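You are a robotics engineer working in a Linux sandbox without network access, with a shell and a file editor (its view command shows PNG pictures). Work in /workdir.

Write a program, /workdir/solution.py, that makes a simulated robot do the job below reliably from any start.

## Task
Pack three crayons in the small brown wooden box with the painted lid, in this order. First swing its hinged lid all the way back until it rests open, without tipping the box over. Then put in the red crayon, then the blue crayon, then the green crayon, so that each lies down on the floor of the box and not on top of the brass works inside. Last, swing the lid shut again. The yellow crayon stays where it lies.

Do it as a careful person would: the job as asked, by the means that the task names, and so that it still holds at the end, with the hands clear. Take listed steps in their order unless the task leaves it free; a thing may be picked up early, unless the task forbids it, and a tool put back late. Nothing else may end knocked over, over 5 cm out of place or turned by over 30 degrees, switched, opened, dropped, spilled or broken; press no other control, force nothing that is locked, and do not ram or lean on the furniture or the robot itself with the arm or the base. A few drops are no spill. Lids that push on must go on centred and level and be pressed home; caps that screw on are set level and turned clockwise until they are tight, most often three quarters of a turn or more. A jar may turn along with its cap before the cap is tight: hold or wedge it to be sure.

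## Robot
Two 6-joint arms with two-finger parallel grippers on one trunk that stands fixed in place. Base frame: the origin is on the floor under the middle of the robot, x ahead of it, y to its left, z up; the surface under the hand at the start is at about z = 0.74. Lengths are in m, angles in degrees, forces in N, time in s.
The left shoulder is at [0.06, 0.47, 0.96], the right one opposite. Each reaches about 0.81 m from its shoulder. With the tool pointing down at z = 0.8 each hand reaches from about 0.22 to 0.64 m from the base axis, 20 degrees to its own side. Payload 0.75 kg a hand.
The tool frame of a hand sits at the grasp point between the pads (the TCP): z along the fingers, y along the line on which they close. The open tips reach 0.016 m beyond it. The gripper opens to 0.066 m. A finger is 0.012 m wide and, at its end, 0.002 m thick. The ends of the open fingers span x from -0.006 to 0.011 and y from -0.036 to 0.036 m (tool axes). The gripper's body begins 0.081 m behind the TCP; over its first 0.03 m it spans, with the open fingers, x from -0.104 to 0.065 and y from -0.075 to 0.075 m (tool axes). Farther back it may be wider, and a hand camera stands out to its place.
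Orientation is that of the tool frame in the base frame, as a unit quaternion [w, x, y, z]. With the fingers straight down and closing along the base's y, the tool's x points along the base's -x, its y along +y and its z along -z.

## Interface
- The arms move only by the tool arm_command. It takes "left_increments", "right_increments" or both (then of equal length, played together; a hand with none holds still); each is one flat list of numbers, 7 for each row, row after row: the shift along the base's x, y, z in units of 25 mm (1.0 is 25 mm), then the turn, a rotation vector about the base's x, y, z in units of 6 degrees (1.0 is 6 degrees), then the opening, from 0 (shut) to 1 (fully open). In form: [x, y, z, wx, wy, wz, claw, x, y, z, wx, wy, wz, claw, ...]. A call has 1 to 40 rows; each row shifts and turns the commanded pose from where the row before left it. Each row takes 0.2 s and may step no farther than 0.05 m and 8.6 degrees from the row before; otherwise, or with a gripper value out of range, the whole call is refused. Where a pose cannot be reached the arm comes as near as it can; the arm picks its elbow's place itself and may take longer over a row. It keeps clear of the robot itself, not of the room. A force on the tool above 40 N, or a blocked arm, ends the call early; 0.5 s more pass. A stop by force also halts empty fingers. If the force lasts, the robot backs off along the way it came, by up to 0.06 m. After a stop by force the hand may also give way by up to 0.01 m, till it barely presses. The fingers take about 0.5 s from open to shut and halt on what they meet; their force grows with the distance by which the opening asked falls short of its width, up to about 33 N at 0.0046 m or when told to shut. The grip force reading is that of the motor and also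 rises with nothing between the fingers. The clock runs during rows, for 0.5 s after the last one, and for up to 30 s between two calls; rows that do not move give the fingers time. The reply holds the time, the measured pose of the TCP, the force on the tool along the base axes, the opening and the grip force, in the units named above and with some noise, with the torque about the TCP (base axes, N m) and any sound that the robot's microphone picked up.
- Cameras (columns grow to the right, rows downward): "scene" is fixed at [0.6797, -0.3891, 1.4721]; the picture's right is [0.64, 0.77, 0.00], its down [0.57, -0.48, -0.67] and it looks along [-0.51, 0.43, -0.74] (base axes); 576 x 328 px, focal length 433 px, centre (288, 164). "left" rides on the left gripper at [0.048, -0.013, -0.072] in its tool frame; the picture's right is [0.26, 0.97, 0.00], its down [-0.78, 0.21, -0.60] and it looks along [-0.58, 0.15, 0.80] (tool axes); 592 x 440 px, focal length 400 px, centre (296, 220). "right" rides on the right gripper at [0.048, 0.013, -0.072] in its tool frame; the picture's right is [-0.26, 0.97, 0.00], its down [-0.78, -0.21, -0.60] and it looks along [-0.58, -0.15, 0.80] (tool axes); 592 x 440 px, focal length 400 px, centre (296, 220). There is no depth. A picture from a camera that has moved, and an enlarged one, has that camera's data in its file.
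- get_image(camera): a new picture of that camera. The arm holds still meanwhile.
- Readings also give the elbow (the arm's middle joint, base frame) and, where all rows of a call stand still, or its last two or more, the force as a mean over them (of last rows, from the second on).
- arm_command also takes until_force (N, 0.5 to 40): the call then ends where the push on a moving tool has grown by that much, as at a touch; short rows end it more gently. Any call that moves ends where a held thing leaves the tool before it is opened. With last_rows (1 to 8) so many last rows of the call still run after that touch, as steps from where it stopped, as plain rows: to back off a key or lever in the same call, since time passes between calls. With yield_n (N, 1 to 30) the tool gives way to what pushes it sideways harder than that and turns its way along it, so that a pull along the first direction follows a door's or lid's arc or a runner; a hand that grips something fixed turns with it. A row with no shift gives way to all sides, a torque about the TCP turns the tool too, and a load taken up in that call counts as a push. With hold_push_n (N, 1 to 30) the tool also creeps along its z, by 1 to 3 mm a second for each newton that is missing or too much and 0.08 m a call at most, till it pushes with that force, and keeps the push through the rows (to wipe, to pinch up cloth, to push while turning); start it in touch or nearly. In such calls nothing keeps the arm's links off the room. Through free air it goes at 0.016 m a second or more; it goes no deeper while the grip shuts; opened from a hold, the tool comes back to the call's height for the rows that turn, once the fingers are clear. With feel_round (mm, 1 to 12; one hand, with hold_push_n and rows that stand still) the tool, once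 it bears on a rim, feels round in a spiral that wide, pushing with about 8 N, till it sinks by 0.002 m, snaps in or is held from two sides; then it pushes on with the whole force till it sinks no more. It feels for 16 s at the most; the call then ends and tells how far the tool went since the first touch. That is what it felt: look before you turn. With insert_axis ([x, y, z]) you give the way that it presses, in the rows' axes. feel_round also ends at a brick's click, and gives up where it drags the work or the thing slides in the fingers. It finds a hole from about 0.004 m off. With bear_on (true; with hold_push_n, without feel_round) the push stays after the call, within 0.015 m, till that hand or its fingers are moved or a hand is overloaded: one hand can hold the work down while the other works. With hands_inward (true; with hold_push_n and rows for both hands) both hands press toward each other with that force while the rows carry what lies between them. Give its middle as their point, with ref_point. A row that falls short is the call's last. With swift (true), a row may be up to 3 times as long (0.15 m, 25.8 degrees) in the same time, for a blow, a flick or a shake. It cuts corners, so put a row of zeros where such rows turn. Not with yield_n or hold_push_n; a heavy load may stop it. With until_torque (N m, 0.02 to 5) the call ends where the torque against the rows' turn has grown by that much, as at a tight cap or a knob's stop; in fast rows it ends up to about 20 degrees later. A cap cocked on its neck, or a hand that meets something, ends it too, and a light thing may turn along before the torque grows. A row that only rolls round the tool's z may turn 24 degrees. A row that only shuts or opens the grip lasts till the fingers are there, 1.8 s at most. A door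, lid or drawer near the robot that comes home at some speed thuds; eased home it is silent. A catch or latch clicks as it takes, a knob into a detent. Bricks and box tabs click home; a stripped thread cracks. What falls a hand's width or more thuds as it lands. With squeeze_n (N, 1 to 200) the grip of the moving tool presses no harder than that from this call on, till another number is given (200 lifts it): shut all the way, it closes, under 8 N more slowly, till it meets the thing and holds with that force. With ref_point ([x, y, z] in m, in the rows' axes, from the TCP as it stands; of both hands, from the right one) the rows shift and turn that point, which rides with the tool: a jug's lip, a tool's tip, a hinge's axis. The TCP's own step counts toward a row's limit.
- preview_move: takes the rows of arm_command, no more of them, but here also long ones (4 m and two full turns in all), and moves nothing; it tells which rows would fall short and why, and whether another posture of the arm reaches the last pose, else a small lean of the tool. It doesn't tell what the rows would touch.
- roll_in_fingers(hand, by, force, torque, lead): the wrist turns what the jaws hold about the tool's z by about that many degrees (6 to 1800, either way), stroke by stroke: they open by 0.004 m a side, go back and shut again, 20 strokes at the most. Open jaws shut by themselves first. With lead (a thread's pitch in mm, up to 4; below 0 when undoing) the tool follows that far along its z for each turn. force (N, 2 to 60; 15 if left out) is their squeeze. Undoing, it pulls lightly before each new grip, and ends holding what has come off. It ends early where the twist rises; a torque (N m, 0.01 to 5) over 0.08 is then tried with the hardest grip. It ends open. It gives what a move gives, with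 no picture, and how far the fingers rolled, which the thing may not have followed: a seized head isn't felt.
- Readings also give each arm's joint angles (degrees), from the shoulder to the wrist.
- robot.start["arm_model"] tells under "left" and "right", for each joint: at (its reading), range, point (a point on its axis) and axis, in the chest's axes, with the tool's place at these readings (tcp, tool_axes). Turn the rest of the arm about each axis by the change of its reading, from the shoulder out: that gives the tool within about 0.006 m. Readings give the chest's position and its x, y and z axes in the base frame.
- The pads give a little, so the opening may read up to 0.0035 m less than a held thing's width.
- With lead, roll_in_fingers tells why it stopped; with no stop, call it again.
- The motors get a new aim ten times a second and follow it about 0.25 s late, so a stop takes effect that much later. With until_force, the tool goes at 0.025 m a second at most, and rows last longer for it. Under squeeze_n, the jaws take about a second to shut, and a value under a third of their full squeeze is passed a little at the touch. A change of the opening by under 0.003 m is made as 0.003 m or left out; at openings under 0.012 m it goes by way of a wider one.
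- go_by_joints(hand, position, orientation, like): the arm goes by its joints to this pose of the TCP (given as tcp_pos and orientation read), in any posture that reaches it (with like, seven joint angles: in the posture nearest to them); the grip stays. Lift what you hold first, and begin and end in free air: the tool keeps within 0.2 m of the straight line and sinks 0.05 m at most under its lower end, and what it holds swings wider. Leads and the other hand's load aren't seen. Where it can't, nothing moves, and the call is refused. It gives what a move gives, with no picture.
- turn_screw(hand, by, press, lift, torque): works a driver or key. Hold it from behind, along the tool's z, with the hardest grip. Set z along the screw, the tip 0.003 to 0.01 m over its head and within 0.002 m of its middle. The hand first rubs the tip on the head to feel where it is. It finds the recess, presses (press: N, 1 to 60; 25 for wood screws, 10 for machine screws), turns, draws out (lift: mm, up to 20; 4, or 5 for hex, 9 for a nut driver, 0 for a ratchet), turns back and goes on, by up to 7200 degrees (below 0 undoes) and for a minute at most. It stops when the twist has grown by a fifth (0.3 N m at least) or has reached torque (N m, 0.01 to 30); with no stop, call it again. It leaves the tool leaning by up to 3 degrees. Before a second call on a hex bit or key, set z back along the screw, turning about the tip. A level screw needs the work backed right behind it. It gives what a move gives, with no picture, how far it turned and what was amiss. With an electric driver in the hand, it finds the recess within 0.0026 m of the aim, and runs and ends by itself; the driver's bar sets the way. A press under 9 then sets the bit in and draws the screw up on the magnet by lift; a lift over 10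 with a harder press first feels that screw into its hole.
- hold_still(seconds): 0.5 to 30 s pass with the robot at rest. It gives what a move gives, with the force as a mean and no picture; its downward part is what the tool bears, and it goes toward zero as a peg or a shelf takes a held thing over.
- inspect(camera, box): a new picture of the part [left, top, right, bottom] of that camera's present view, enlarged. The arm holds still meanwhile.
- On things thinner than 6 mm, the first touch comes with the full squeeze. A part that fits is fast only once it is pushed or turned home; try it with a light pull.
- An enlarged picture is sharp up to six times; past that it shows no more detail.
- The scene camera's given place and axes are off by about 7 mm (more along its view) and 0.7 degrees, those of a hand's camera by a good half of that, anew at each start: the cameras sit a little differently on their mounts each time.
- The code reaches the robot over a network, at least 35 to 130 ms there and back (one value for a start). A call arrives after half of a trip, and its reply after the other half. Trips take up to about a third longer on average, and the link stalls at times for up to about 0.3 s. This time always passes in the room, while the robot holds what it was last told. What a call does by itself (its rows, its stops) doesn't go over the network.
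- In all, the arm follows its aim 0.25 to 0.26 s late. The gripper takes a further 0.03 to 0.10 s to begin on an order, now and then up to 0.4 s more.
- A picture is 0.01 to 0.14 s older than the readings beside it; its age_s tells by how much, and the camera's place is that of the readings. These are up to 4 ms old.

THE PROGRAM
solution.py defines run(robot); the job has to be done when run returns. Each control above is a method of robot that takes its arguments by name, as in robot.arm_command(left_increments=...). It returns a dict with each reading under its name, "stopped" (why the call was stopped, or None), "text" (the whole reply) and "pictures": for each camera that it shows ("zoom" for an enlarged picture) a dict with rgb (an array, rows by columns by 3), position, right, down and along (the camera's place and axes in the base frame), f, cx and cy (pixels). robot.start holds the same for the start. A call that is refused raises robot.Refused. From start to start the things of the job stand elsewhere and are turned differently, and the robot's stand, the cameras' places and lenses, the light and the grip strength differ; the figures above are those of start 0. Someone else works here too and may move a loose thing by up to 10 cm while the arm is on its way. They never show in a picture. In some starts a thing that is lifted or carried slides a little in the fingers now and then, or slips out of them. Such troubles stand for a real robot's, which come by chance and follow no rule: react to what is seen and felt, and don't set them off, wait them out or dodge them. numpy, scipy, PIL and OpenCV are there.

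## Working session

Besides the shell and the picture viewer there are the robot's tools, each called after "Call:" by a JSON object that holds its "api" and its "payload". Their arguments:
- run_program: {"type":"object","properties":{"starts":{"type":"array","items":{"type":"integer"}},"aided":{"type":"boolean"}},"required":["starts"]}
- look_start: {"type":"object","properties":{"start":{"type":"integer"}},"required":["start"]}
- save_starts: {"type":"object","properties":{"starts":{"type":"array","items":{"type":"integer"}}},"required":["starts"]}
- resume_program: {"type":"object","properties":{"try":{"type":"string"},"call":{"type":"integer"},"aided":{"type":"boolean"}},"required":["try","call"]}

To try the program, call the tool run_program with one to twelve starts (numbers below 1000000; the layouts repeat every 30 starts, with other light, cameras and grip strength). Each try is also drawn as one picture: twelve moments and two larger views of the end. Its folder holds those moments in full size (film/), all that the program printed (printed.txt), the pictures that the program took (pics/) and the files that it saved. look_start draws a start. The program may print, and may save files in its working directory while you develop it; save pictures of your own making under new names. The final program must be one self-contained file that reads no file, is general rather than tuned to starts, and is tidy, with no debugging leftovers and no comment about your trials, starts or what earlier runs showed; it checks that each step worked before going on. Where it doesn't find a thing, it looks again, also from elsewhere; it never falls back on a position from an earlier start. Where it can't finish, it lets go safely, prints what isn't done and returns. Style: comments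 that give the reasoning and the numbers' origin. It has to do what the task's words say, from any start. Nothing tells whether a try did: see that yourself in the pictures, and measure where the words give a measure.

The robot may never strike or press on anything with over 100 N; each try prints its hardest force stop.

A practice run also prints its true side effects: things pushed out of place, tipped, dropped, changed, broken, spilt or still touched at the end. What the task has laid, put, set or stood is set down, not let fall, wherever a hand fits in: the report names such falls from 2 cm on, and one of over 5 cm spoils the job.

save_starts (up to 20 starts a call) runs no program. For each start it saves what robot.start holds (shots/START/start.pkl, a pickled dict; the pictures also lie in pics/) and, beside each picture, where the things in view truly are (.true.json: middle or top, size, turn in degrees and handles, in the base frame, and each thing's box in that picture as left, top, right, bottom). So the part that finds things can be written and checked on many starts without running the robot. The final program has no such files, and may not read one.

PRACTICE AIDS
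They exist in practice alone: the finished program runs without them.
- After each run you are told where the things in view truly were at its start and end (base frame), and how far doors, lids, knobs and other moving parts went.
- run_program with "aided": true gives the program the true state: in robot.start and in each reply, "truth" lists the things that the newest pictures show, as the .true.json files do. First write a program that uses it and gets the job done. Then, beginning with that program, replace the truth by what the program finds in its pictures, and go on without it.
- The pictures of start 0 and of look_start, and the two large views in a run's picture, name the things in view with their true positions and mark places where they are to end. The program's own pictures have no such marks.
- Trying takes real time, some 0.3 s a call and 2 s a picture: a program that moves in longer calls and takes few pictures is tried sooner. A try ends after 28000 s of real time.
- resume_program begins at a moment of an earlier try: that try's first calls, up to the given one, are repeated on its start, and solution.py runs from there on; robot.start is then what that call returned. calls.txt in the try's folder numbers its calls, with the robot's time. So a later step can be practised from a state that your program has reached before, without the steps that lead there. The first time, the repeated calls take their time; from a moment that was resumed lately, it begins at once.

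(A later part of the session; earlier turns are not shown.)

```bash
cd /workdir; cat src/p5*.py
```

```text
# ---------------------------------------------------------------------------
# Planning. Every limit adds a risk of exp(-room to spare / scale), so a sum of
# risks under about 1 keeps all of them; matters of taste are added to that sum.
# ---------------------------------------------------------------------------

LONGEST_REACH = 0.600   # shoulder to wrist; beyond it the elbow is too straight to steer
JOINT_LOW = np.array([-120, -60, 0, -130, 14, -170]) * DEG
JOINT_HIGH = np.array([120, 68, 165, 130, 123, 170]) * DEG
CLUTTER_Z, TALL_CLUTTER_Z = TABLE_Z + 0.06, TABLE_Z + 0.25   # wool and trays; the lantern
FLOOR = block((-80, 80), (-55, 55), (0, 20))
CRANK = block((80, 118), (0, 35), (5, 55))
SWEPT_BY_BOX = block((-80, 118), (-68, 90), (0, 190))
FINGER_POINTS = np.vstack([FINGER_END + part * (FINGER_WAIST - FINGER_END)
                           for part in (0, 0.1, 0.2, 0.33, 0.47, 0.63, 0.8, 1)] + [FINGER_ROOT])
PAD_MIDDLE, PAD_HALF, PAD_END = 3.1 * MM, 4.9 * MM, 16 * MM
TAB_OPENING, CRAYON_OPENING, RELEASE_OPENING = 0.060, 0.022, 0.015
STAND_OFF, PUSH_GAP = 0.035, 0.018


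def danger(spare, scale):
    """exp(-spare / scale), continued as a straight line once the limit is well passed."""
    x = -np.asarray(spare) / scale
    return np.exp(np.minimum(x, 2)) * (1 + np.maximum(x - 2, 0))


def distance_to_box(points):
    """Distance from the walls, floor, works and crank (box frame). To the touch the barrel
    has domed ends, which the pictures do not show."""
    wall = np.stack([np.abs(distance_to(grown(HOLLOW, 4 * MM)[:, :2], points[..., :2])) - 4 * MM,
                     points[..., 2] - BODY[1, 2]], axis=-1)
    return np.minimum.reduce([
        length(np.maximum(wall, 0)) + 3 * np.minimum(wall.max(-1), 0),   # thin, but no way leads through it
        distance_to(BARREL_AXIS + np.outer([-1, 1], BARREL_HALF * EX), points) - BARREL_RADIUS,
        *(distance_to(part, points) for part in (FLOOR, WORKS, CRANK))])


def distance_to_crayon(pose, points):
    return distance_to(block((-42, 40), (0, 0), (0, 0)), carry(inverse(pose), points)) - CRAYON_RADIUS


class Room:
    """What an arm must keep clear of: the box, the sewing machine, crayons, and clutter."""

    def __init__(self, box, lid_angle, machine, crayons, spots=()):
        self.box, self.lid_angle, self.machine, self.crayons = box, lid_angle, machine, list(crayons)
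        self.spots = np.array([origin(pose)[:2] for pose in [box, *self.crayons, *spots]])

    def risk(self, hand, tools, opening, lid_angle=None, wary=0.0, held=None, low=False, on_tab=False):
        """The risk of each tool pose. With on_tab the fingers may touch the tab, with low
        they may go down to the table; wary widens all margins; held is a crayon in the tool."""
        shape = tools.shape[:-2]
        tools = tools.reshape(-1, 4, 4)
        q, wrist = joints(hand, tools), carry(tools, -WRIST_TO_TCP * EZ)
        total = (danger(LONGEST_REACH - length(wrist - SHOULDER[hand]), 7 * MM)
                 + danger(np.minimum(q - JOINT_LOW, JOINT_HIGH - q).min(1), 4 * DEG))
        near = total < 20
        total[~near] += 200
        if near.any():
            angles, wary = (np.broadcast_to(value, shape).ravel()[near] for value in
                            (self.lid_angle if lid_angle is None else lid_angle, wary))
            spheres = gripper_spheres(hand)
            forearm = np.linspace(wrist[near], elbow(hand, q[near]), 7, axis=1)[:, 1:-1]
            body = np.concatenate([carry(tools[near], spheres[:, :3]), forearm], axis=1)
            fingers = np.vstack(both_fingers(FINGER_POINTS, opening))
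            if held is not None:
                fingers = np.vstack([fingers, carry(held, along_crayon([-48, 0, 20, 48]) + CRAYON_RADIUS * EZ)])
            total[near] += np.minimum(200, self._contact_risk(
                carry(tools[near], fingers), body, np.append(spheres[:, 3], [0.04] * 5),
                angles, on_tab, wary, low))
        return total.reshape(shape)

    def _contact_risk(self, fingers, body, radii, angles, on_tab, wary, low):
        def gaps(frame, distance):
            return (distance(carry(frame, fingers)).min(1) - wary,
                    (distance(carry(frame, body)) - radii).min(1) - wary)

        def from_cuboids(*cuboids):
            return lambda points: np.minimum.reduce([distance_to(c, points) for c in cuboids])

        to_box = inverse(self.box)
        finger_gap, body_gap = gaps(to_box, distance_to_box)
        risk = danger(finger_gap + MM, 2 * MM) + danger(body_gap - 3 * MM, 4 * MM)
        finger_gap, body_gap = gaps(inverse(lid_pose(angles)) @ to_box, from_cuboids(*[LID, TAB][:2 - on_tab]))
        risk += danger(finger_gap + MM, 1.2 * MM if on_tab else 2 * MM) + danger(body_gap - 3 * MM, 4 * MM)
        risk += danger(np.minimum(*gaps(np.eye(4), from_cuboids(DECK))) - 8 * MM, 5 * MM)
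        if self.machine is not None:
            machine = from_cuboids(MACHINE_FRAME, MACHINE_LEVER, MACHINE_BED - 15 * MM * EZ)
            risk += danger(np.minimum(*gaps(inverse(self.machine), machine)) - 12 * MM, 8 * MM)
        lowest = fingers[..., 2].min(1) - wary
        for pose in self.crayons if lowest.min() < CLUTTER_Z else ():
            risk += danger(distance_to_crayon(pose, fingers).min(1) - wary, 2 * MM)
        risk += danger(lowest - (TABLE_Z - 10 * MM if low else TABLE_Z + 15 * MM), 2 * MM)
        # Away from the things of the job nothing was surveyed, so the hand stays high there.
        away = length(body[:, :-5, None, :2] - self.spots).min(-1)
        ceiling = np.clip(CLUTTER_Z + away - 0.22, CLUTTER_Z, TALL_CLUTTER_Z)
        return risk + danger((body[:, :-5, 2] - radii[:-5] - ceiling).min(1) - wary, 5 * MM)


def plan(cost, low, high, count=1500, rounds=50, size=48):
    """The least cost within these bounds and its parameters, by differential evolution."""
    rng = np.random.default_rng(count)
    crowd = scatter(low, high, count)
    values = cost(crowd)
    for _ in range(rounds):
        order = np.argsort(values)[:size]
        crowd, values = crowd[order], values[order]
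        good, a, b = (crowd[rng.integers(among, size=size)] for among in (size // 5, size, size))
        young = crowd + rng.uniform(0.4, 0.9, (size, 1)) * (good - crowd + a - b)
        young = np.clip(np.where(rng.random(crowd.shape) < 0.85, young, crowd), low, high)
        tried = cost(young)
        crowd, values = np.where((tried < values)[:, None], young, crowd), np.minimum(tried, values)
    return values.min(), crowd[values.argmin()]


def cost_of(option):
    return option[0]


def backed_off(tool, by):
    return tool @ shift(-np.multiply.outer(by, EZ))


def plan_route(room, hand, start, goal, opening, held=None):
    """Joint angles along a safe way between two postures, and its risk."""
    steps = np.linspace(0, 1, 21)
    # The straight way in joint space, bent by two humps whose sizes are searched for.
    humps = np.stack([np.interp(steps, [0, 0.25, 0.75, 1], peak) for peak in ([0, 1, 0, 0], [0, 0, 1, 0])], 1)
    ends = origin(forward(hand, [start, goal]))

    def route(p):
        bends = np.zeros((len(p), 2, 6))
        bends[..., [0, 1, 2, 4]] = p.reshape(-1, 2, 4)
        return start + np.outer(steps, goal - start) + humps @ bends

    def risk(p):
        tools = forward(hand, route(p))
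        wary = np.minimum(0.25 * length(origin(tools)[..., None, :] - ends).min(-1), 0.025)
        risks = room.risk(hand, tools, opening, wary=wary, held=held)
        return np.maximum(risks - np.maximum(risks[:, :1] * (1 - steps) ** 3, risks[:, -1:] * steps ** 3), 0).max(1)

    bends = np.zeros(8)
    if risk(bends[None])[0] > 0.3:
        most = np.array([20, 35, 35, 30] * 2) * DEG
        _, bends = plan(lambda p: risk(p) + 0.3 * length(p), -most, most, 100, 12, 20)
    return risk(bends[None])[0], route(bends[None])[0]


def plan_view(room, hand, lens, points, q, distance=0.22, seen=None, unlike=()):
    """A tool pose whose camera sees these points past its open fingers.

    lens is a view whose pose is the camera's mount; seen(eyes) gives the share of the
    points that shows from there; unlike lists camera places to keep away from.
    """
    middle = points.mean(0)

    def tools(p):
        turned = turn(p[:, :3] * [1, 1, 0]) @ turn(EZ, p[:, 2]) @ DOWN
        aim = origin(lens.pose) + lens.rays(p[:, 3:5] * lens.size) * p[:, 5:]
        return shift(middle) @ turned @ shift(-aim)

    def cost(p):
        poses = tools(p)
        eyes = origin(poses @ lens.pose)
        missed = 1 - lens.shows(lens.project(carry(inverse(poses), points)), 25).mean(1)
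        return (room.risk(hand, poses, FULL_OPENING, wary=15 * MM) + 4 * missed
                + (4 * (1 - seen(eyes)) if seen else 0) + 2 * np.log(p[:, 5] / distance) ** 2
                + sum(danger(length(unit(eyes - middle) - unit(eye - middle)), 0.25) for eye in unlike)
                + 2 * (1 - unit(eyes - middle)[:, 2]) + 0.06 * length(joints(hand, poses) - q))

    value, best = plan(cost, [-0.9, -0.9, -4, 0.35, 0.15, 0.7 * distance],
                       [0.9, 0.9, 4, 0.65, 0.6, 1.6 * distance], 2000, 25)
    return value, tools(best[None])[0]


def blend(p, start, end, angles):
    """Parameters at these lid angles, from those at the start (first half) and at the end."""
    part = np.clip((np.asarray(angles) - start) / (end - start), 0, 1)[..., None]
    first, last = np.split(p, 2, axis=-1)
    return first * (1 - part) + last * part


def leaning(p):
    """The tool's attitude for a lean about x, a lean about y and a twist, from straight down."""
    return turn(EX, p[..., 0]) @ turn(EY, p[..., 1]) @ turn(EZ, p[..., 2]) @ DOWN


# The spot on each side of the tab that the pads should cover: near its free end,
# so that the fingertips clear the lid while the tab swivels between them.
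TAB_SIDES = np.array([(-20, -64, 76.5), (20, -64, 76.5)]) * MM


def plan_pinch(room, hand, start, end):
    """How to raise the lid by its tab: the cost, and the tool in the box frame for lid angles."""
    angles = np.linspace(start, end, 4)

    def tools(p, at):
        p = blend(p, start, end, at)
        return (shift(carry(lid_pose(at), TAB_SIDES.mean(0))) @ leaning(p)
                @ shift(-p[..., 3:4] * EX - p[..., 4:5] * EZ))

    def cost(p):
        local = tools(p[:, None], angles)
        sides = carry(inverse(local) @ lid_pose(angles), TAB_SIDES)
        depth = PAD_END - sides[..., 2]
        on_pad = np.minimum(depth, PAD_HALF + 0.25 * depth - np.abs(sides[..., 0] - PAD_MIDDLE))
        askew = length((sides[..., 0, :] - sides[..., 1, :])[..., ::2]) / (20 * MM)
        poses = room.box @ local
        ends = np.concatenate([poses[:, ::3], backed_off(poses[:, ::3], STAND_OFF)], axis=1)
        return ((room.risk(hand, poses, 0.042, angles, on_tab=True)
                 + danger(on_pad.min(-1) - MM, 1.5 * MM)).max(1)
                + 0.5 * room.risk(hand, ends, TAB_OPENING, np.tile(angles[::3], 2), on_tab=True).max(1)
                + (askew ** 2).mean(1) + 0.03 * (p[:, 0] ** 2 + p[:, 5] ** 2))

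    options = []
    for twist in (-90 * DEG, 90 * DEG):
        low = [-75 * DEG, -35 * DEG, twist - 20 * DEG, 0, -3 * MM]
        high = [75 * DEG, 35 * DEG, twist + 20 * DEG, 6 * MM, 13 * MM]
        options.append(plan(cost, low * 2, high * 2))
    value, best = min(options, key=cost_of)
    note('   pinch',hand,value,(best*([1/DEG]*3+[1000]*2+[1/DEG]*3+[1000]*2)).round()) #DEV
    return value, lambda at: tools(best, at)


SHUT_FINGERS = np.vstack(both_fingers(np.linspace(FINGER_END, FINGER_WAIST, 21)[:14].reshape(-1, 3), 0))


def plan_push(room, hand, start, end):
    """How to push the lid round with shut fingers: the cost, and the tool in the box frame
    for lid angles and a gap between fingers and lid."""
    angles = np.linspace(start, end, 5)
    face, side = (LID[1, 2], 1) if end < start else (LID[0, 2], -1)

    def sunk(local, rim):
        """How deep the fingers reach through the lid's face, not counting so wide a rim."""
        points = carry(local, SHUT_FINGERS)
        over = (np.abs(points[..., :2]) < LID[1, :2] - rim).all(-1)
        return np.where(over, side * (face - points[..., 2]), -0.05).max(-1)

    def on_lid(p, at):
        p = blend(p, start, end, at)
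        return (shift(p[..., 3:4] * EX + p[..., 4:5] * EY + face * EZ) @ turn(EX, at) @ leaning(p)
                @ shift(-PAD_MIDDLE * EX - PAD_END * EZ))

    def tools(p, at, gap):
        local = on_lid(p, at)
        return lid_pose(at) @ shift(np.multiply.outer(side * (sunk(local, MM) + gap), EZ)) @ local

    def spread(p):
        """The twist and the place along the hinge at the end count from those at the start."""
        return p + np.hstack([0 * p[:, :5], p[:, :5] * [0, 0, 1, 1, 0]])

    def cost(p):
        each = spread(p)[:, None]
        local = on_lid(each, angles)
        # Where a finger's flank meets the lid's edge, it must not slope so that it rides over it.
        slope = (sunk(local, MM) - sunk(local, 11 * MM)) / (10 * MM)
        clear = room.box @ tools(each, angles[::4], PUSH_GAP)
        ends = np.concatenate([clear, backed_off(clear, STAND_OFF)], axis=1)
        return ((room.risk(hand, room.box @ tools(each, angles, 6 * MM), 0, angles) + 0.5 * slope ** 4).max(1)
                + 0.5 * room.risk(hand, ends, 0, np.tile(angles[::4], 2), wary=3 * MM).max(1)
                + 0.05 * ((p[:, [0, 1, 5, 6, 7]] ** 2).sum(1) + (p[:, 3] / 0.05) ** 2)
                + 0.1 * ((p[:, 9] - p[:, 4]) / 0.02) ** 2 + 0.3 * ramp(np.abs(each[:, 0, 8]), 0.06, 0.08))

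    high = np.array([75 * DEG, 70 * DEG, 4, 66 * MM, -25 * MM, 75 * DEG, 70 * DEG, 1, 5 * MM, -25 * MM])
    low = np.where(high < 0, -48 * MM, -high)
    value, best = plan(cost, low, high)
    note('   push',hand,value,(best*([1/DEG]*3+[1000]*2+[1/DEG]*3+[1000]*2)).round()) #DEV
    return value, lambda at, gap=0.0: tools(spread(best[None])[0], at, gap)


# The four strips of floor around the works: where a crayon lies in each, against the wall, and
# the way in from that wall. Each takes one crayon. The front one is 13 mm wide and the rear
# one 16 mm. At the ends the barrel leaves a pinch of 9 mm, with room again under it.
SLOTS = {"front": (np.array([0, -42, 25]) * MM, EY), "rear": (np.array([0, 42, 25]) * MM, -EY),
         "crank end": (np.array([67, 0, 25]) * MM, -EX), "far end": (np.array([-67, 0, 25]) * MM, EX)}
ENDS = ("crank end", "far end")

# The fingers fit into none of them, so the crayon goes in aslant till its point rests on the
# floor, and only then is let go. The point's way there: back, in from the wall, and up. Just
# over the comb it brushes the wall, which guides it more exactly than the arm could.
WAY_IN = np.array([(20, 12, 75), (10, 5, 32), (7, -1.5, 21), (3, -0.5, 7), (0, 0, 0.5)]) * MM

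# A hold: which way round, the crayon's pitch between the pads, and where along it they sit.
HOLD_LOW, HOLD_HIGH = [-1, -42 * DEG, -35 * MM], [1, 42 * DEG, -8 * MM]
# An entry: which way along the strip, the slope, the roll about the crayon, how far the point goes.
ENTRY_LOW, ENTRY_HIGH = [-1, 24 * DEG, -40 * DEG, 37 * MM], [1, 50 * DEG, 40 * DEG, 54 * MM]


def either_way(p):
    return np.where(p > 0, 1.0, -1.0)


def held_crayon(hold):
    """The crayon in the tool frame; its axis is 4.5 mm up from the fingertips' lowest corner."""
    way, pitch, spot = np.moveaxis(hold, -1, 0)
    depth = (4.5 * MM - PAD_HALF * np.abs(np.sin(pitch))) / np.cos(pitch)
    return (shift(PAD_MIDDLE * EX + np.multiply.outer(PAD_END - depth, EZ)) @ turn(EZ, np.pi * (way > 0))
            @ turn(EY, -pitch) @ shift(-np.multiply.outer(spot, EX)))


def gripping(crayon, held, roll):
    """The tool pose that has the crayon in this pose."""
    return crayon @ turn(EX, np.pi + roll) @ inverse(held)


def way_in(slot, entry):
    """The crayon's poses (box frame) along WAY_IN."""
    middle, inward = SLOTS[slot]
    way, slope, roll, point = np.moveaxis(entry[..., None, :], -1, 0)
    if slot in ENDS:
        # The point goes to the front wall, so that the blunt end clears the rear one.
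        way, point = np.full_like(way, -inward[0]), HOLLOW[1, 1] - 2 * MM - CRAYON_RADIUS * np.sin(slope)
    along = either_way(way)[..., None] * np.cross(EZ, inward)
    # To the touch a crayon is a square bar, so it needs more room when it is rolled.
    half = CRAYON_RADIUS * (np.cos(roll) + np.abs(np.sin(roll)))
    points = (middle + along * (point - WAY_IN[:, 0])[..., None]
              + inward * (WAY_IN[:, 1] + half - CRAYON_RADIUS)[..., None]
              + EZ * (WAY_IN[:, 2] + half * np.cos(slope) - CRAYON_RADIUS)[..., None])
    # The rear strip has room to keep the fingers off the wall by a slight skew.
    heading = np.arctan2(along[..., 1], along[..., 0]) + either_way(way) * (slot == "rear") * 4 * DEG
    return shift(points) @ turn(EZ, heading) @ turn(EY, slope) @ shift(-CRAYON_HALF * EX)


def entry_cost(room, hand, slot, held, entry):
    crayons = room.box @ way_in(slot, entry)[:, [0, 2, -1]]
    tools = gripping(crayons, held[..., None, :, :], entry[:, 2:3])
    point = carry(crayons[:, -1], CRAYON_HALF * EX)[:, None]
    lying = point - unit(crayons[:, -1:, :3, 0] * [1, 1, 0]) * np.linspace(0.005, 0.09, 12)[:, None]
    crowding = sum(danger(distance_to_crayon(other, lying).min(1) - CRAYON_RADIUS, 2 * MM)
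                   for other in room.crayons)
    return (room.risk(hand, tools, RELEASE_OPENING).max(1) + crowding
            + ((entry[:, 1] - 24 * DEG) / (40 * DEG)) ** 2 + ((entry[:, 3] - 47 * MM) / (30 * MM)) ** 2
            + (entry[:, 2] / ((100 if slot == "rear" else 13) * DEG)) ** 2)


def grasp_cost(room, hand, crayon, hold, roll):
    """The cost of taking a crayon from this pose, or of laying it there."""
    tools = gripping(crayon, held_crayon(hold), roll)
    way = np.stack([tools, backed_off(tools, STAND_OFF)], axis=1)
    return (room.risk(hand, way, CRAYON_OPENING, low=True).max(1)
            + 0.3 * (roll / (15 * DEG)) ** 2 + 0.3 * hold[:, 1] ** 2 + 0.1 * ((hold[:, 2] + 0.022) / 0.02) ** 2
            + 0.15 * (hold[:, 0] > 0))   # that way round the fingers hide most of it from their camera


def plan_packing(room, hand, slot, crayon=None):
    """The cost of bringing a crayon into a slot with one hand, the hold, and the roll of the
    grasp. Without a crayon it is the cost for one that lies just right."""
    def cost(p):
        total = entry_cost(room, hand, slot, held_crayon(p[:, :3]), p[:, 4:])
        return total + (0.6 * p[:, 1] ** 2 if crayon is None else grasp_cost(room, hand, crayon, p[:, :3], p[:, 3]))

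    value, best = plan(cost, [*HOLD_LOW, -25 * DEG, *ENTRY_LOW], [*HOLD_HIGH, 25 * DEG, *ENTRY_HIGH], 1200, 35, 40)
    plan_packing.last=best #DEV
    return value, best[:3], best[3]


def plan_entry(room, hand, slot, held):
    """The cost of the best way into a slot for a crayon held like this, and that entry."""
    return plan(lambda p: entry_cost(room, hand, slot, held, p), ENTRY_LOW, ENTRY_HIGH, 400, 20, 30)


def fingertip(opening, side):
    return PAD_MIDDLE * EX + PAD_END * EZ + np.multiply.outer(either_way(side) * (opening / 2 + MM), EY)


def plan_press(room, hand, slot):
    """How to press a crayon through the pinch at an end with one finger, the other one outside the
    wall. Gives the cost, the opening, that fingertip, and the tool (box frame) for its heights.
    It presses in front of the barrel's axis, or the crayon would see-saw over it."""
    middle, inward = SLOTS[slot]

    def tools(p, heights):
        return (shift(middle * EX + 1.2 * MM * inward + p[..., 3:4] * EY + np.multiply.outer(heights, EZ))
                @ leaning(p) @ shift(-fingertip(p[..., 4], p[..., 2] * inward[0])))

    def cost(p):
        poses = room.box @ tools(p[:, None], np.array([32, 45, 60, 90]) * MM)
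        return (room.risk(hand, poses, p[0, 4], low=True).max(1) + 4 * p[:, 4]
                + 0.4 * length(p[:, :2]) ** 2 + ((p[:, 3] - 0.01) / 0.025) ** 2)

    options = []
    for twist, opening in itertools.product((-90 * DEG, 90 * DEG), (0.028, FULL_OPENING)):
        centre, half = np.array([0, 0, twist, -MM, opening]), [45 * DEG, 25 * DEG, 40 * DEG, 11 * MM, 0]
        options.append(plan(cost, centre - half, centre + half, 200, 20, 20))
    value, best = min(options, key=cost_of)
    note('   press', hand, slot, value, best / [DEG, DEG, DEG, MM, MM]) #DEV
    return value, best[4], fingertip(best[4], best[2] * inward[0]), lambda heights: tools(best, heights)


def plan_relay(room, giver, crayon, taker, hold, views):
    """Where one hand should lay a crayon down so that a hand can take it with the given hold.
    Gives the cost, the first hand's hold and roll, and the crayon's new pose."""
    around = lattice(block((-75, 75), (-36, 36), (-5, -5)), (7, 5, 1))
    # The table is convex, so it surely is under every place between the things on it.
    hull = cv2.convexHull(room.spots.astype(np.float32))

    def laid(p):
        return on_table(p[..., 4:]) @ shift(CRAYON_RADIUS * EZ)

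    def cost(p):
        poses, level = laid(p), np.zeros(len(p))
        points = carry(poses, around)
        bare = np.max([evidence(view, "table", points[..., None, :], 0) for view in views], axis=0)
        gap = np.min([distance_to(SWEPT_BY_BOX, carry(inverse(room.box), points)),
                      *(distance_to_crayon(other, points) for other in room.crayons)], axis=(0, 2))
        inside = [cv2.pointPolygonTest(hull, spot, True) for spot in p[:, 4:6].tolist()]
        return (grasp_cost(room, giver, crayon, p[:, :3], p[:, 3])
                + grasp_cost(room, giver, poses, p[:, :3], level)
                + grasp_cost(room, taker, poses, np.tile(hold, (len(p), 1)), level)
                + 3 * (1 - bare.mean(1)) + danger(gap, 8 * MM) + danger(np.add(inside, 0.04), 0.015))

    value, best = plan(cost, [*HOLD_LOW, -35 * DEG, 0.29, -0.2, -4], [1, 42 * DEG, 0.015, 35 * DEG, 0.55, 0.25, 4])
    return value, best[:3], best[3], laid(best)
```

```bash
cd /workdir; cat src/p6*.py; cat dev/harness.py
```

```text
# ---------------------------------------------------------------------------
# Moving an arm whose joints are soft and sticky
# ---------------------------------------------------------------------------

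class Setback(Exception):
    """A step went otherwise than planned; it is worth looking again and starting it anew."""


# Travel of the tool in one row of 0.2 s; a degree of turn counts as 4.3 mm.
BRISK, GENTLE, CREEPING = 30 * MM, 8 * MM, 3 * MM
STIFFNESS = np.array([1000, 220, 1000, 70, 1000, 35])   # N m per radian, from force and lag readings


class Arm:
    def __init__(self, robot, hand, belief):
        self.robot, self.hand, self.belief = robot, hand, belief
        self.opening = FULL_OPENING
        self.aim = None                  # the commanded pose, once it is known
        self.way = np.zeros(6, int)      # the direction in which each joint last turned
        self.trim = np.zeros((3, 6))     # by direction, the lead that each joint still lacked
        self.read(robot.start)

    def read(self, reply):
        w, x, y, z = reply[self.hand + "_orientation"]
        pose = shift(reply[self.hand + "_tcp_pos"]) @ turn(Rotation.from_quat([x, y, z, w]).as_rotvec())
        self.q, self.width = joints(self.hand, pose), reply[self.hand + "_grip_width"]
        self.belief.arm_moved(self.hand, self.q)

    def tool(self):
        return self.belief.tool(self.hand, self.q)

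    def aim_for(self, q):
        """The command that leaves the joints at q: it must lead them by their sag under gravity
        and, in the direction they turn, by their friction (degrees, from command minus reading)."""
        upper, fore = np.sin(q[1] + ELBOW_KINK), np.sin(q[1] + q[2])
        sag = np.array([0, 1.35 * upper + 0.55 * fore, 0.3 * fore, 0, 0, 0])
        friction = np.array([0.14, 0.55 + 0.5 * abs(sag[1]), 0.4, 0.15, 0.28, 0.1])
        q = q + (friction * self.way - sag) * DEG + self.trim[self.way, range(6)]
        q[2] = max(q[2], ELBOW_KINK + 9 * DEG)   # a straighter arm counts as out of reach
        return forward(self.hand, q)

    def rows_to(self, aim):
        step, twist = origin(aim) - origin(self.aim), rotation_vector(aim @ inverse(self.aim))
        count = 1 + int(max(length(step) / 0.048, length(twist) / (8.4 * DEG)))
        self.aim = aim
        return [[*step / count / 0.025, *twist / count / (6 * DEG), self.opening / FULL_OPENING]] * count

    def synchronise(self):
        """Rows count from the commanded pose, which no reading tells; a move by joints sets it."""
        self.way[:] = 0
        self.aim = self.aim_for(self.q)
        x, y, z, w = Rotation.from_matrix(self.aim[:3, :3]).as_quat().tolist()
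        try:
            self.read(self.robot.go_by_joints(hand=self.hand, position=origin(self.aim).tolist(),
                                              orientation=[w, x, y, z]))
        except self.robot.Refused:
            self.aim = forward(self.hand, self.q)

    def send(self, rows, **options):
        for first in range(0, len(rows), 40):
            increments = np.ravel(rows[first:first + 40]).tolist()
            reply = self.robot.arm_command(**{self.hand + "_increments": increments}, **options)
            self.read(reply)
            if reply["stopped"] or "out of reach" in reply["text"]:
                self.aim = forward(self.hand, self.q)   # the robot goes on from where it stands
                raise Setback(reply["stopped"] or "a pose was out of reach")

    def follow(self, path, pace, touching=False):
        """Go through these joint readings and come to rest."""
        path = np.vstack([self.q, path])
        tools = forward(self.hand, path)
        travel = np.maximum(length(np.diff(origin(tools), axis=0)),
                            4.3 * MM / DEG * np.abs(np.diff(path, axis=0)).max(1))
        passed = np.append(0, np.cumsum(travel + 1e-9))
        stops = np.linspace(0, passed[-1], 2 + int(passed[-1] / pace))
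        postures = np.stack([np.interp(stops, passed, column) for column in path.T], axis=1)
        rows, run = [], np.zeros(6)
        for before, q in zip(postures, postures[1:]):
            way = np.where(np.abs(q - before) > 0.005 * DEG, np.sign(q - before), 0).astype(int)
            run = np.where(way == self.way, run, 0) + np.abs(q - before)
            self.way = way
            rows += self.rows_to(self.aim_for(q))
        self.send(rows + 2 * self.rows_to(self.aim))
        if not touching:
            lack = np.clip(path[-1] - self.q, -0.6 * DEG, 0.6 * DEG)
            self.trim[self.way, range(6)] += 0.8 * lack * (run > 0.15 * DEG)

    def move(self, tools, pace=GENTLE, touching=False):
        """Take the tool through these true poses."""
        self.follow(self.belief.readings(self.hand, np.asarray(tools)), pace, touching)

    def settle(self, tool, tolerance=1.2 * MM):
        """Mend what a move left over. The shoulder is too sticky for such small steps, so the
        other joints make them, which costs a fraction of a degree in the tool's attitude."""
        for _ in range(3):
            miss = origin(tool) - origin(self.tool())
            if length(miss) < tolerance:
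                return
            if length(miss) > 5 * MM:
                self.move(tool, CREEPING)
                continue
            slope = np.diag([1, 0, 1, 1, 1, 0]) @ tcp_slope(self.hand, self.q)
            self.follow(self.q + slope @ np.linalg.solve(slope.T @ slope + 1e-3 * np.eye(3), miss), CREEPING)

    def bear_down(self, tool, point, forces):
        """Keep this true pose, with a point of the tool pressing down; one force for each row."""
        q = self.belief.readings(self.hand, tool)
        give = tcp_slope(self.hand, q, point) @ -EZ / STIFFNESS
        self.way[:] = [0, 1, 0, 0, 0, 0]
        self.send([row for force in forces for row in self.rows_to(self.aim_for(q + force * give))])

    def grip(self, opening, **options):
        """Set the fingers, with the arm's command eased so that it pushes on nothing."""
        self.way[:] = 0
        rows = self.rows_to(self.aim_for(self.q))
        self.opening = opening
        self.send(rows + 3 * self.rows_to(self.aim), **options)
"""Dev wrapper: logs every call, compares beliefs with the truth in aided runs."""
import sys; sys.path.insert(0,'/workdir/dev')
import sol, pickle, time, traceback, builtins
from sol import *
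class Rec:
    def __init__(s,robot):
        s.r=robot; s.start=robot.start; s.Refused=robot.Refused; s.log=[('start',{},dict(robot.start))]; s.truth=robot.start.get('truth'); s.f=open('notes.txt','w',buffering=1); s.aided=bool(s.truth)
    def __getattr__(s,n):
        def call(**k):
            o=getattr(s.r,n)(**k); s.log.append((n,k,o))
            if o.get('truth') and o.get('pictures'): s.truth=o['truth']
            return o
        return call
def fmt(a):
    if isinstance(a,(float,np.floating)): return f'{a:.3g}'
    if isinstance(a,(list,tuple,np.ndarray)): return '['+' '.join(fmt(x) for x in a)+']'
    return str(a)
def tbox(T):
    b=[t for t in T or () if t['name']=='music box']
    return (shift([*b[0]['centre'][:2],0.74])@turn(EZ,b[0]['yaw']*DEG),b[0]['tilt']) if b else (None,None)
def cmp_crayon(R,job,P):
    B,_=tbox(R.truth); C=[t for t in R.truth or () if t['name']=='wax crayon']; p=crayon_place(P)
    o=f" inbox {fmt((crayon_place(inverse(job.belief.box())@P)/[MM,MM,MM,DEG,DEG]).round(1))}"
    if not C: return o
    t=min(C,key=lambda t:length(t['centre']-origin(P)))
    o+=f" err {fmt(((origin(P)-t['centre'])/MM).round(1))} yaw {(p[3]/DEG-t['yaw']-90+180)%360-180:.0f} dip {p[4]/DEG:.0f}/{t['tilt']}"
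    if B is not None and length(origin(B)-t['centre'])<.2: o+=f" true inbox {fmt((carry(inverse(B),t['centre'])/MM).round())} z {fmt((np.array(t['foot_top_z'])-.74)/MM)}"
    return o
def make_note(R):
    def note(*a,box=None,crayon=None,miss=None,held=None,peek=None,machine=None):
        o=f'{len(R.log)-1:3d} '+' '.join(fmt(x) for x in a)
        if peek and R.aided: R.get_image(camera=held[1].hand); R.get_image(camera='scene'); box=peek
        if box:
            B,tilt=tbox(R.truth); L=[t['now'] for t in R.truth or () if t['name']=='music box lid']
            o+=f" box {fmt((box.belief.get('box')/[MM,MM,DEG]).round())} lid {box.belief.lid()/DEG:.1f}"
            if B is not None: D=inverse(B)@box.belief.box(); o+=f" /{fmt(L)} err {fmt((origin(D)[:2]/MM).round(1))} {rotation_vector(D)[2]/DEG:.1f}"+(f' TILT {tilt}' if tilt else '')
        if machine and machine.machine is not None:
            o+=fmt([*origin(machine.machine)[:2],rotation_vector(machine.machine)[2]/DEG])
            M=[t for t in R.start.get('truth') or () if t['name']=='sewing machine']
            if M: o+=f" true {M[0]['centre']} {M[0]['yaw']+90}"
        if crayon: o+=cmp_crayon(R,crayon,crayon.crayon())
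        if held: o+=cmp_crayon(R,held[0],held[1].tool()@held[0].held)
        if miss:
            F=[e[2][miss[0].hand+'_contact_force'] for e in R.log if miss[0].hand+'_contact_force' in e[2]][-1]
            o+=f" miss {fmt(((origin(miss[0].tool())-origin(miss[1]))/MM).round(1))} {length(rotation_vector(inverse(miss[1])@miss[0].tool()))/DEG:.1f} F {fmt(F)}"
        print(o,file=R.f)
    return note
STATES={}
def snap(job,name):
    R=job.robot; keep={id(R):R}
    for k in ('first_views','lenses'): keep[id(getattr(job,k))]=getattr(job,k)
    d=copy.deepcopy(job.__dict__,keep); d['robot']=None
    for a in d['arms'].values(): a.robot=None
    STATES.setdefault(len(R.log)-1,d); sol.note('snap',name)
def wrap(name):
    f=getattr(sol.Job,name)
    def g(job,*a,**k): snap(job,name); return f(job,*a,**k)
    setattr(sol.Job,name,g)
for n in ('pack','put_in','swing_lid'): wrap(n)
def restore(R,run,call):
    job=sol.Job.__new__(sol.Job); job.__dict__.update(pickle.load(open(f'/workdir/runs/{run}/states.pkl','rb'))[call]); job.robot=R
    for a in job.arms.values(): a.robot=R
    R.log=[('skip',{},{})]*call+R.log; R.aided=True
    return job
def run(robot,resume=None,body=None):
    R=Rec(robot); sol.note=make_note(R); t=time.process_time()
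    def pr(*a):
        sol.note('##',*a)
        if a[0]!='Done:': builtins.print(*[str(x)[:110] for x in a])
    sol.print=pr
    try:
        if resume: body(restore(R,*resume))
        else: sol.run(R)
    except Exception: traceback.print_exc(); traceback.print_exc(file=R.f)
    finally:
        pickle.dump(R.log,open('log.pkl','wb')); pickle.dump(STATES,open('states.pkl','wb')); print('calls',len(R.log),'cpu',round(time.process_time()-t))
```

```bash
cd /workdir; sed -n 1,300p src/p7_job.py
```

```text
# ---------------------------------------------------------------------------
# Looking and getting about
# ---------------------------------------------------------------------------

COLOURS = ("red", "blue", "green", "yellow")
PARKED = {hand: shift([0.30, side * 0.42, 1.09]) @ DOWN for hand, side in zip(HANDS, (1, -1))}


def nearer_first(point):
    return sorted(HANDS, key=lambda hand: length(point - SHOULDER[hand]))


def raised(hand, tool, by):
    """A pose so much higher, drawn in towards the shoulder if that is out of reach."""
    tool = shift(by * EZ) @ tool
    arm = carry(tool, -WRIST_TO_TCP * EZ) - SHOULDER[hand]
    return shift(-unit(arm) * max(length(arm) - LONGEST_REACH + 0.012, 0)) @ tool


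class Workplace:
    """The robot with all it knows of the table."""

    def __init__(self, robot):
        self.robot, self.belief = robot, Belief()
        self.arms = {hand: Arm(robot, hand, self.belief) for hand in HANDS}
        self.out = set(HANDS)     # the hands that are not parked
        self.gains, self.lenses = {}, {}
        self.machine = None
        self.surveyor = None      # the hand that measured the box last
        self.loose = {}           # colour: pose of a crayon on the table
        self.packed = {}          # colour: pose of a crayon in the box frame
        self.spots = []           # poses where crayons have lain
        self.expected = None      # the hand that last took a crayon to the box, and to which slot
        self.held = None          # the crayon in the working hand's tool frame

    def room(self, without=None):
        box = self.belief.box()
        crayons = {**self.loose, **{colour: box @ pose for colour, pose in self.packed.items()}}
        crayons.pop(without, None)
        return Room(box, self.belief.lid(), self.machine, crayons.values(), self.spots)

    def develop(self, picture, camera):
        """A picture as a colour-balanced view in which the robot's own parts are masked."""
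        arm = self.arms.get(camera)
        view = View(picture, camera, arm and arm.q)
        self.gains[camera] = green_gain(view.rgb) or self.gains.get(camera, 1.0)
        view.rgb[..., 1] *= self.gains[camera]
        if arm and arm.opening == FULL_OPENING:
            self.belief.see_fingers(view)
        view.pose = self.belief.camera(view)
        if arm:
            mask_fingers(view, self.belief.mount(camera), arm.width)
        else:
            mask_robot(view, {hand: each.q for hand, each in self.arms.items()}, self.machine)
        return view

    def picture(self, camera):
        return self.develop(self.robot.get_image(camera=camera)["pictures"][camera], camera)

    def close_up(self, middle, radius):
        """The scene camera's enlarged view of this ball of space."""
        lens = self.lenses["scene"]
        half = min(radius * lens.f / length(middle - origin(lens.pose)), lens.size[1] / 2)
        centre = np.clip(lens.project(middle), half, lens.size - half)
        reply = self.robot.inspect(camera="scene", box=np.rint([*centre - half, *centre + half]).astype(int).tolist())
        return self.develop(reply["pictures"]["zoom"], "scene")

    def park(self, hands=HANDS):
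        for hand in hands:
            if hand in self.out:
                self.route(hand, PARKED[hand])
                self.out.discard(hand)

    def route(self, hand, tool):
        arm, offsets = self.arms[hand], self.belief.get((hand, "joints"))
        risk, path = plan_route(self.room(), hand, arm.q + offsets, self.belief.readings(hand, tool) + offsets,
                                max(arm.opening, arm.width), self.held)
        if risk > 1: note('route risk', hand, risk) #DEV
        arm.follow(path - offsets, BRISK)

    def travel(self, hand, tool, opening=None):
        """Bring a hand to a pose, with the other one out of the way and the fingers narrow meanwhile."""
        arm = self.arms[hand]
        self.park([other for other in HANDS if other != hand])
        self.out.add(hand)
        if opening is not None and opening < arm.opening:
            arm.grip(opening)
        self.route(hand, tool)
        if opening is not None and opening > arm.opening:
            arm.grip(opening)

    def look_at(self, hand, points, distance, seen=None, unlike=()):
        cost, tool = plan_view(self.room(), hand, self.lenses[hand], points, self.arms[hand].q, distance,
                               seen, [origin(view.pose) for view in unlike])
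        if cost > 3: note('view cost', hand, cost) #DEV
        if cost > 9:
            raise Setback(f"the {hand} hand cannot get a view")
        self.travel(hand, tool, FULL_OPENING)
        return self.picture(hand)

    def views_of_table(self):
        """Ever more pictures of the table: from the scene camera, then from over each part of it."""
        self.park()
        yield self.picture("scene")
        patch = lattice(block((-90, 90), (-90, 90), (0, 0)), (3, 3, 1))
        around_box = carry(self.belief.box(), np.array([(0, 13, 0), (14, 0, 0), (0, -12, 0), (-14, 0, 0)]) / 100)
        for spot in [(0.3, y, TABLE_Z) for y in (0.28, 0.1, -0.08, -0.26)] + list(around_box):
            with contextlib.suppress(Setback):
                yield self.look_at(nearer_first(spot)[0], patch + spot, 0.33)

    def get_ready(self):
        """Calibrate on the first pictures, find machine and box, and park both hands."""
        views = [self.develop(self.robot.start["pictures"][camera], camera) for camera in (*HANDS, "scene")]
        for view in views:
            self.lenses[view.camera] = lens = copy.copy(view)
            lens.pose = view.pose if view.camera == "scene" else self.belief.mount(view.camera)
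        self.machine = find_machine(views)
        self.belief.reset("box", find_box(views, 0.0)[0], BOX_GUESS)
        for hand, arm in self.arms.items():
            arm.synchronise()
            arm.move(raised(hand, arm.tool(), 0.05), BRISK)
        self.park()
        self.first_views = views + [self.picture("scene")]
        self.locate_box(self.first_views)
        for colour in COLOURS:
            self.notice(self.first_views, colour)

    def notice(self, views, colour, least=0.45):
        """Note where a crayon lies on the table, if these views show it."""
        for view in views:
            view.pose = self.belief.camera(view)
        place, score = max((find_crayon_on_table(view, colour) for view in views), key=lambda found: found[1])
        note('notice', colour, score, place) #DEV
        if score > least:
            self.loose[colour] = crayon_pose(place)
            self.spots.append(self.loose[colour])
        return score > least

    # -- the box ------------------------------------------------------------

    def box_points(self):
        lid = carry(lid_pose(self.belief.lid()), corners(LID))
        return carry(self.belief.box(), np.vstack([lattice(BODY, (3, 2, 2)), lid]))

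    def locate_box(self, views):
        """Search these views, and then new ones, for the box."""
        views = list(views)
        for view in itertools.chain([None], self.views_of_table()):
            views += [view] if view else []
            if not views:
                continue
            place, score = find_box(views, self.belief.lid())
            trial = self.belief.copy()
            trial.reset("box", place, BOX_GUESS)
            shares = [trial.see_box(view) for view in reversed(views)]
            note('locate box', score, shares) #DEV
            if score > 0.3 and max(shares) > 0.6:
                return self.belief.adopt(trial)
        raise Setback("the box is nowhere to be seen")

    def track_box(self, view, nudge=1.0, lid_angles=()):
        """Follow the box in a new view: it may have been nudged by some mm, or been moved far by
        someone, and its lid may be near any of the given angles. Tells whether it was seen."""
        def fit(trial):
            return trial.see_box(view), trial

        def near(angle):
            trial = self.belief.copy()
            trial.loosen("box", nudge * np.array([MM, MM, 0.6 * DEG]))
            trial.loosen("lid", [0.3 * nudge * DEG])
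            if angle is not None:
                trial.reset("lid", angle, [5 * DEG])
            return trial

        share, best = max((fit(near(angle)) for angle in list(lid_angles) or [None]), key=cost_of)
        if share < 0.8:
            place, score = find_box([view], best.lid())
            far = near(best.lid() if len(lid_angles) else None)
            far.reset("box", place, BOX_GUESS)
            far_share = far.see_box(view) if score > 0.3 else 0
            note('  far', score, far_share) #DEV
            if far_share > max(share + 0.12, 0.65):
                share, best = far_share, far
        if share:
            self.belief.adopt(best)
            view.pose = self.belief.camera(view)
        note('track', view.camera, share, box=self) #DEV
        return share > 0

    def survey_box(self, hand, nudge=1.0, lid_angles=()):
        """Measure box and lid from two sides with the hand that is going to work on them."""
        views = []
        for _ in range(5):
            view = self.look_at(hand, self.box_points(), 0.27, self.share_shown(corners(COMB) + 4 * MM * EZ), views)
            if self.track_box(view, *(() if views else (nudge, lid_angles))):
                views.append(view)
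                if len(views) == 2:
                    self.surveyor = hand
                    return views
            elif not views:
                self.locate_box([])
        raise Setback("the box cannot be made out")

    # -- crayons ------------------------------------------------------------

    def shown_in_box(self, view):
        to_box = inverse(self.belief.box())
        return lambda points: seen_inside_box(carry(to_box, origin(view.pose)), self.belief.lid(),
                                              carry(to_box, points))

    def share_shown(self, places):
        """For camera places, the share of these places in the box that they see, if it is open."""
        to_box, lid = inverse(self.belief.box()), self.belief.lid()
        return lambda eyes: seen_inside_box(carry(to_box, eyes)[:, None], lid, places).mean(1) if lid > 1 else 1

    def crayon(self):
        return crayon_pose(self.belief.get("crayon"))

    def measure_on_table(self, colour, hand=None):
        """Look closely where a crayon was last seen; tells whether it lies thereabouts."""
        pose = self.loose.pop(colour)
        around = carry(pose, lattice(block((-55, 55), (-30, 30), (0, 0)), (5, 3, 1)))
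        view = self.look_at(hand or nearer_first(origin(pose))[0], around, 0.19)
        if not self.notice([view], colour):
            return False
        self.belief.reset("crayon", crayon_place(self.loose.pop(colour)), [0.012, 0.012, 0.2 * MM, 6 * DEG, 0.2 * DEG])
        share = self.belief.see_crayon(view, colour)
        note('on table', colour, share, crayon=self) #DEV
        if not share:
            return False
        self.loose[colour] = self.crayon()
        for other in set(COLOURS) - {colour, *self.packed}:
            self.notice([view], other, 0.55)
        return True

    def measure_in_box(self, colour, hand, slot=None):
        """Look into the box, or one slot, from two sides; tells whether the crayon is in or on it."""
        places = lattice(block((-66, 66), (-41, 41), (27, 27)), (5, 4, 1))
        if slot:
            middle, inward = SLOTS[slot]
            places = middle + lattice(block((-40, 40), (-3, 3), (2, 2)), (5, 2, 1)) @ [np.cross(inward, EZ), inward, EZ]
        points = carry(self.belief.box(), np.vstack([places, lattice(BODY, (2, 2, 2))[1::2]]))
        views, self.surveyor = [], hand
        for nudge in (3.0, 0.2):
            views.append(self.look_at(hand, points, 0.24, self.share_shown(places), views))
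            self.track_box(views[-1], nudge)
        for view in views:
            view.pose = self.belief.camera(view)
        place, score = find_crayon_in_box(views, colour, self.belief.box(), [self.shown_in_box(v) for v in views])
        self.belief.reset("crayon", place, [2 * MM, 2 * MM, 3 * MM, 2 * DEG, 4 * DEG])
        note('in box', colour, score, crayon=self) #DEV
        shares = [self.belief.see_crayon(view, colour, seen=self.shown_in_box(view)) for view in views]
        note('in box', colour, shares, crayon=self) #DEV
        return score > 0.25

    def locate_crayon(self, colour):
        """Find a crayon on the table or in the box and measure its pose."""
        if colour in self.loose and self.measure_on_table(colour):
            return
        for number, view in enumerate(self.views_of_table()):
            if self.notice([view], colour, 0.3) and self.measure_on_table(colour):
                return
            if number == 4 and self.measure_in_box(colour, nearer_first(origin(self.belief.box()))[0]):
                return
        raise Setback(f"the {colour} crayon is nowhere to be seen")


# ---------------------------------------------------------------------------
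# The job
# ---------------------------------------------------------------------------

LID_AJAR = 55 * DEG     # from here on the fingers can get under the lid to push it
TOO_COSTLY = 8.0


class Job(Workplace):
    def back_out(self):
        """After a setback, take the working hand straight back from whatever it touches."""
        for hand in self.out:
            arm = self.arms[hand]
            if self.held is not None and arm.width < CRAYON_RADIUS:
                self.held = None
            with contextlib.suppress(Setback):
                if self.held is None and arm.opening < arm.width - 4 * MM:
                    arm.grip(min(arm.width + 0.012, FULL_OPENING))
                if origin(arm.tool())[2] < TABLE_Z + 0.21:
                    arm.move(raised(hand, backed_off(arm.tool(), STAND_OFF), 0))
                arm.synchronise()

    # -- the lid ------------------------------------------------------------

    def plan_lid(self, goal):
        """The hand, planner and end angle for the next part of the lid's way."""
        angle, room = self.belief.lid(), self.room()
        pinch = goal > angle and angle < LID_AJAR - 15 * DEG
        planner, options = plan_pinch if pinch else plan_push, []
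        for extra, end in enumerate([LID_AJAR] if pinch else [goal, (angle + goal) / 2]):
            for hand in sorted(nearer_first(origin(room.box)), key=lambda hand: hand not in self.out):
```

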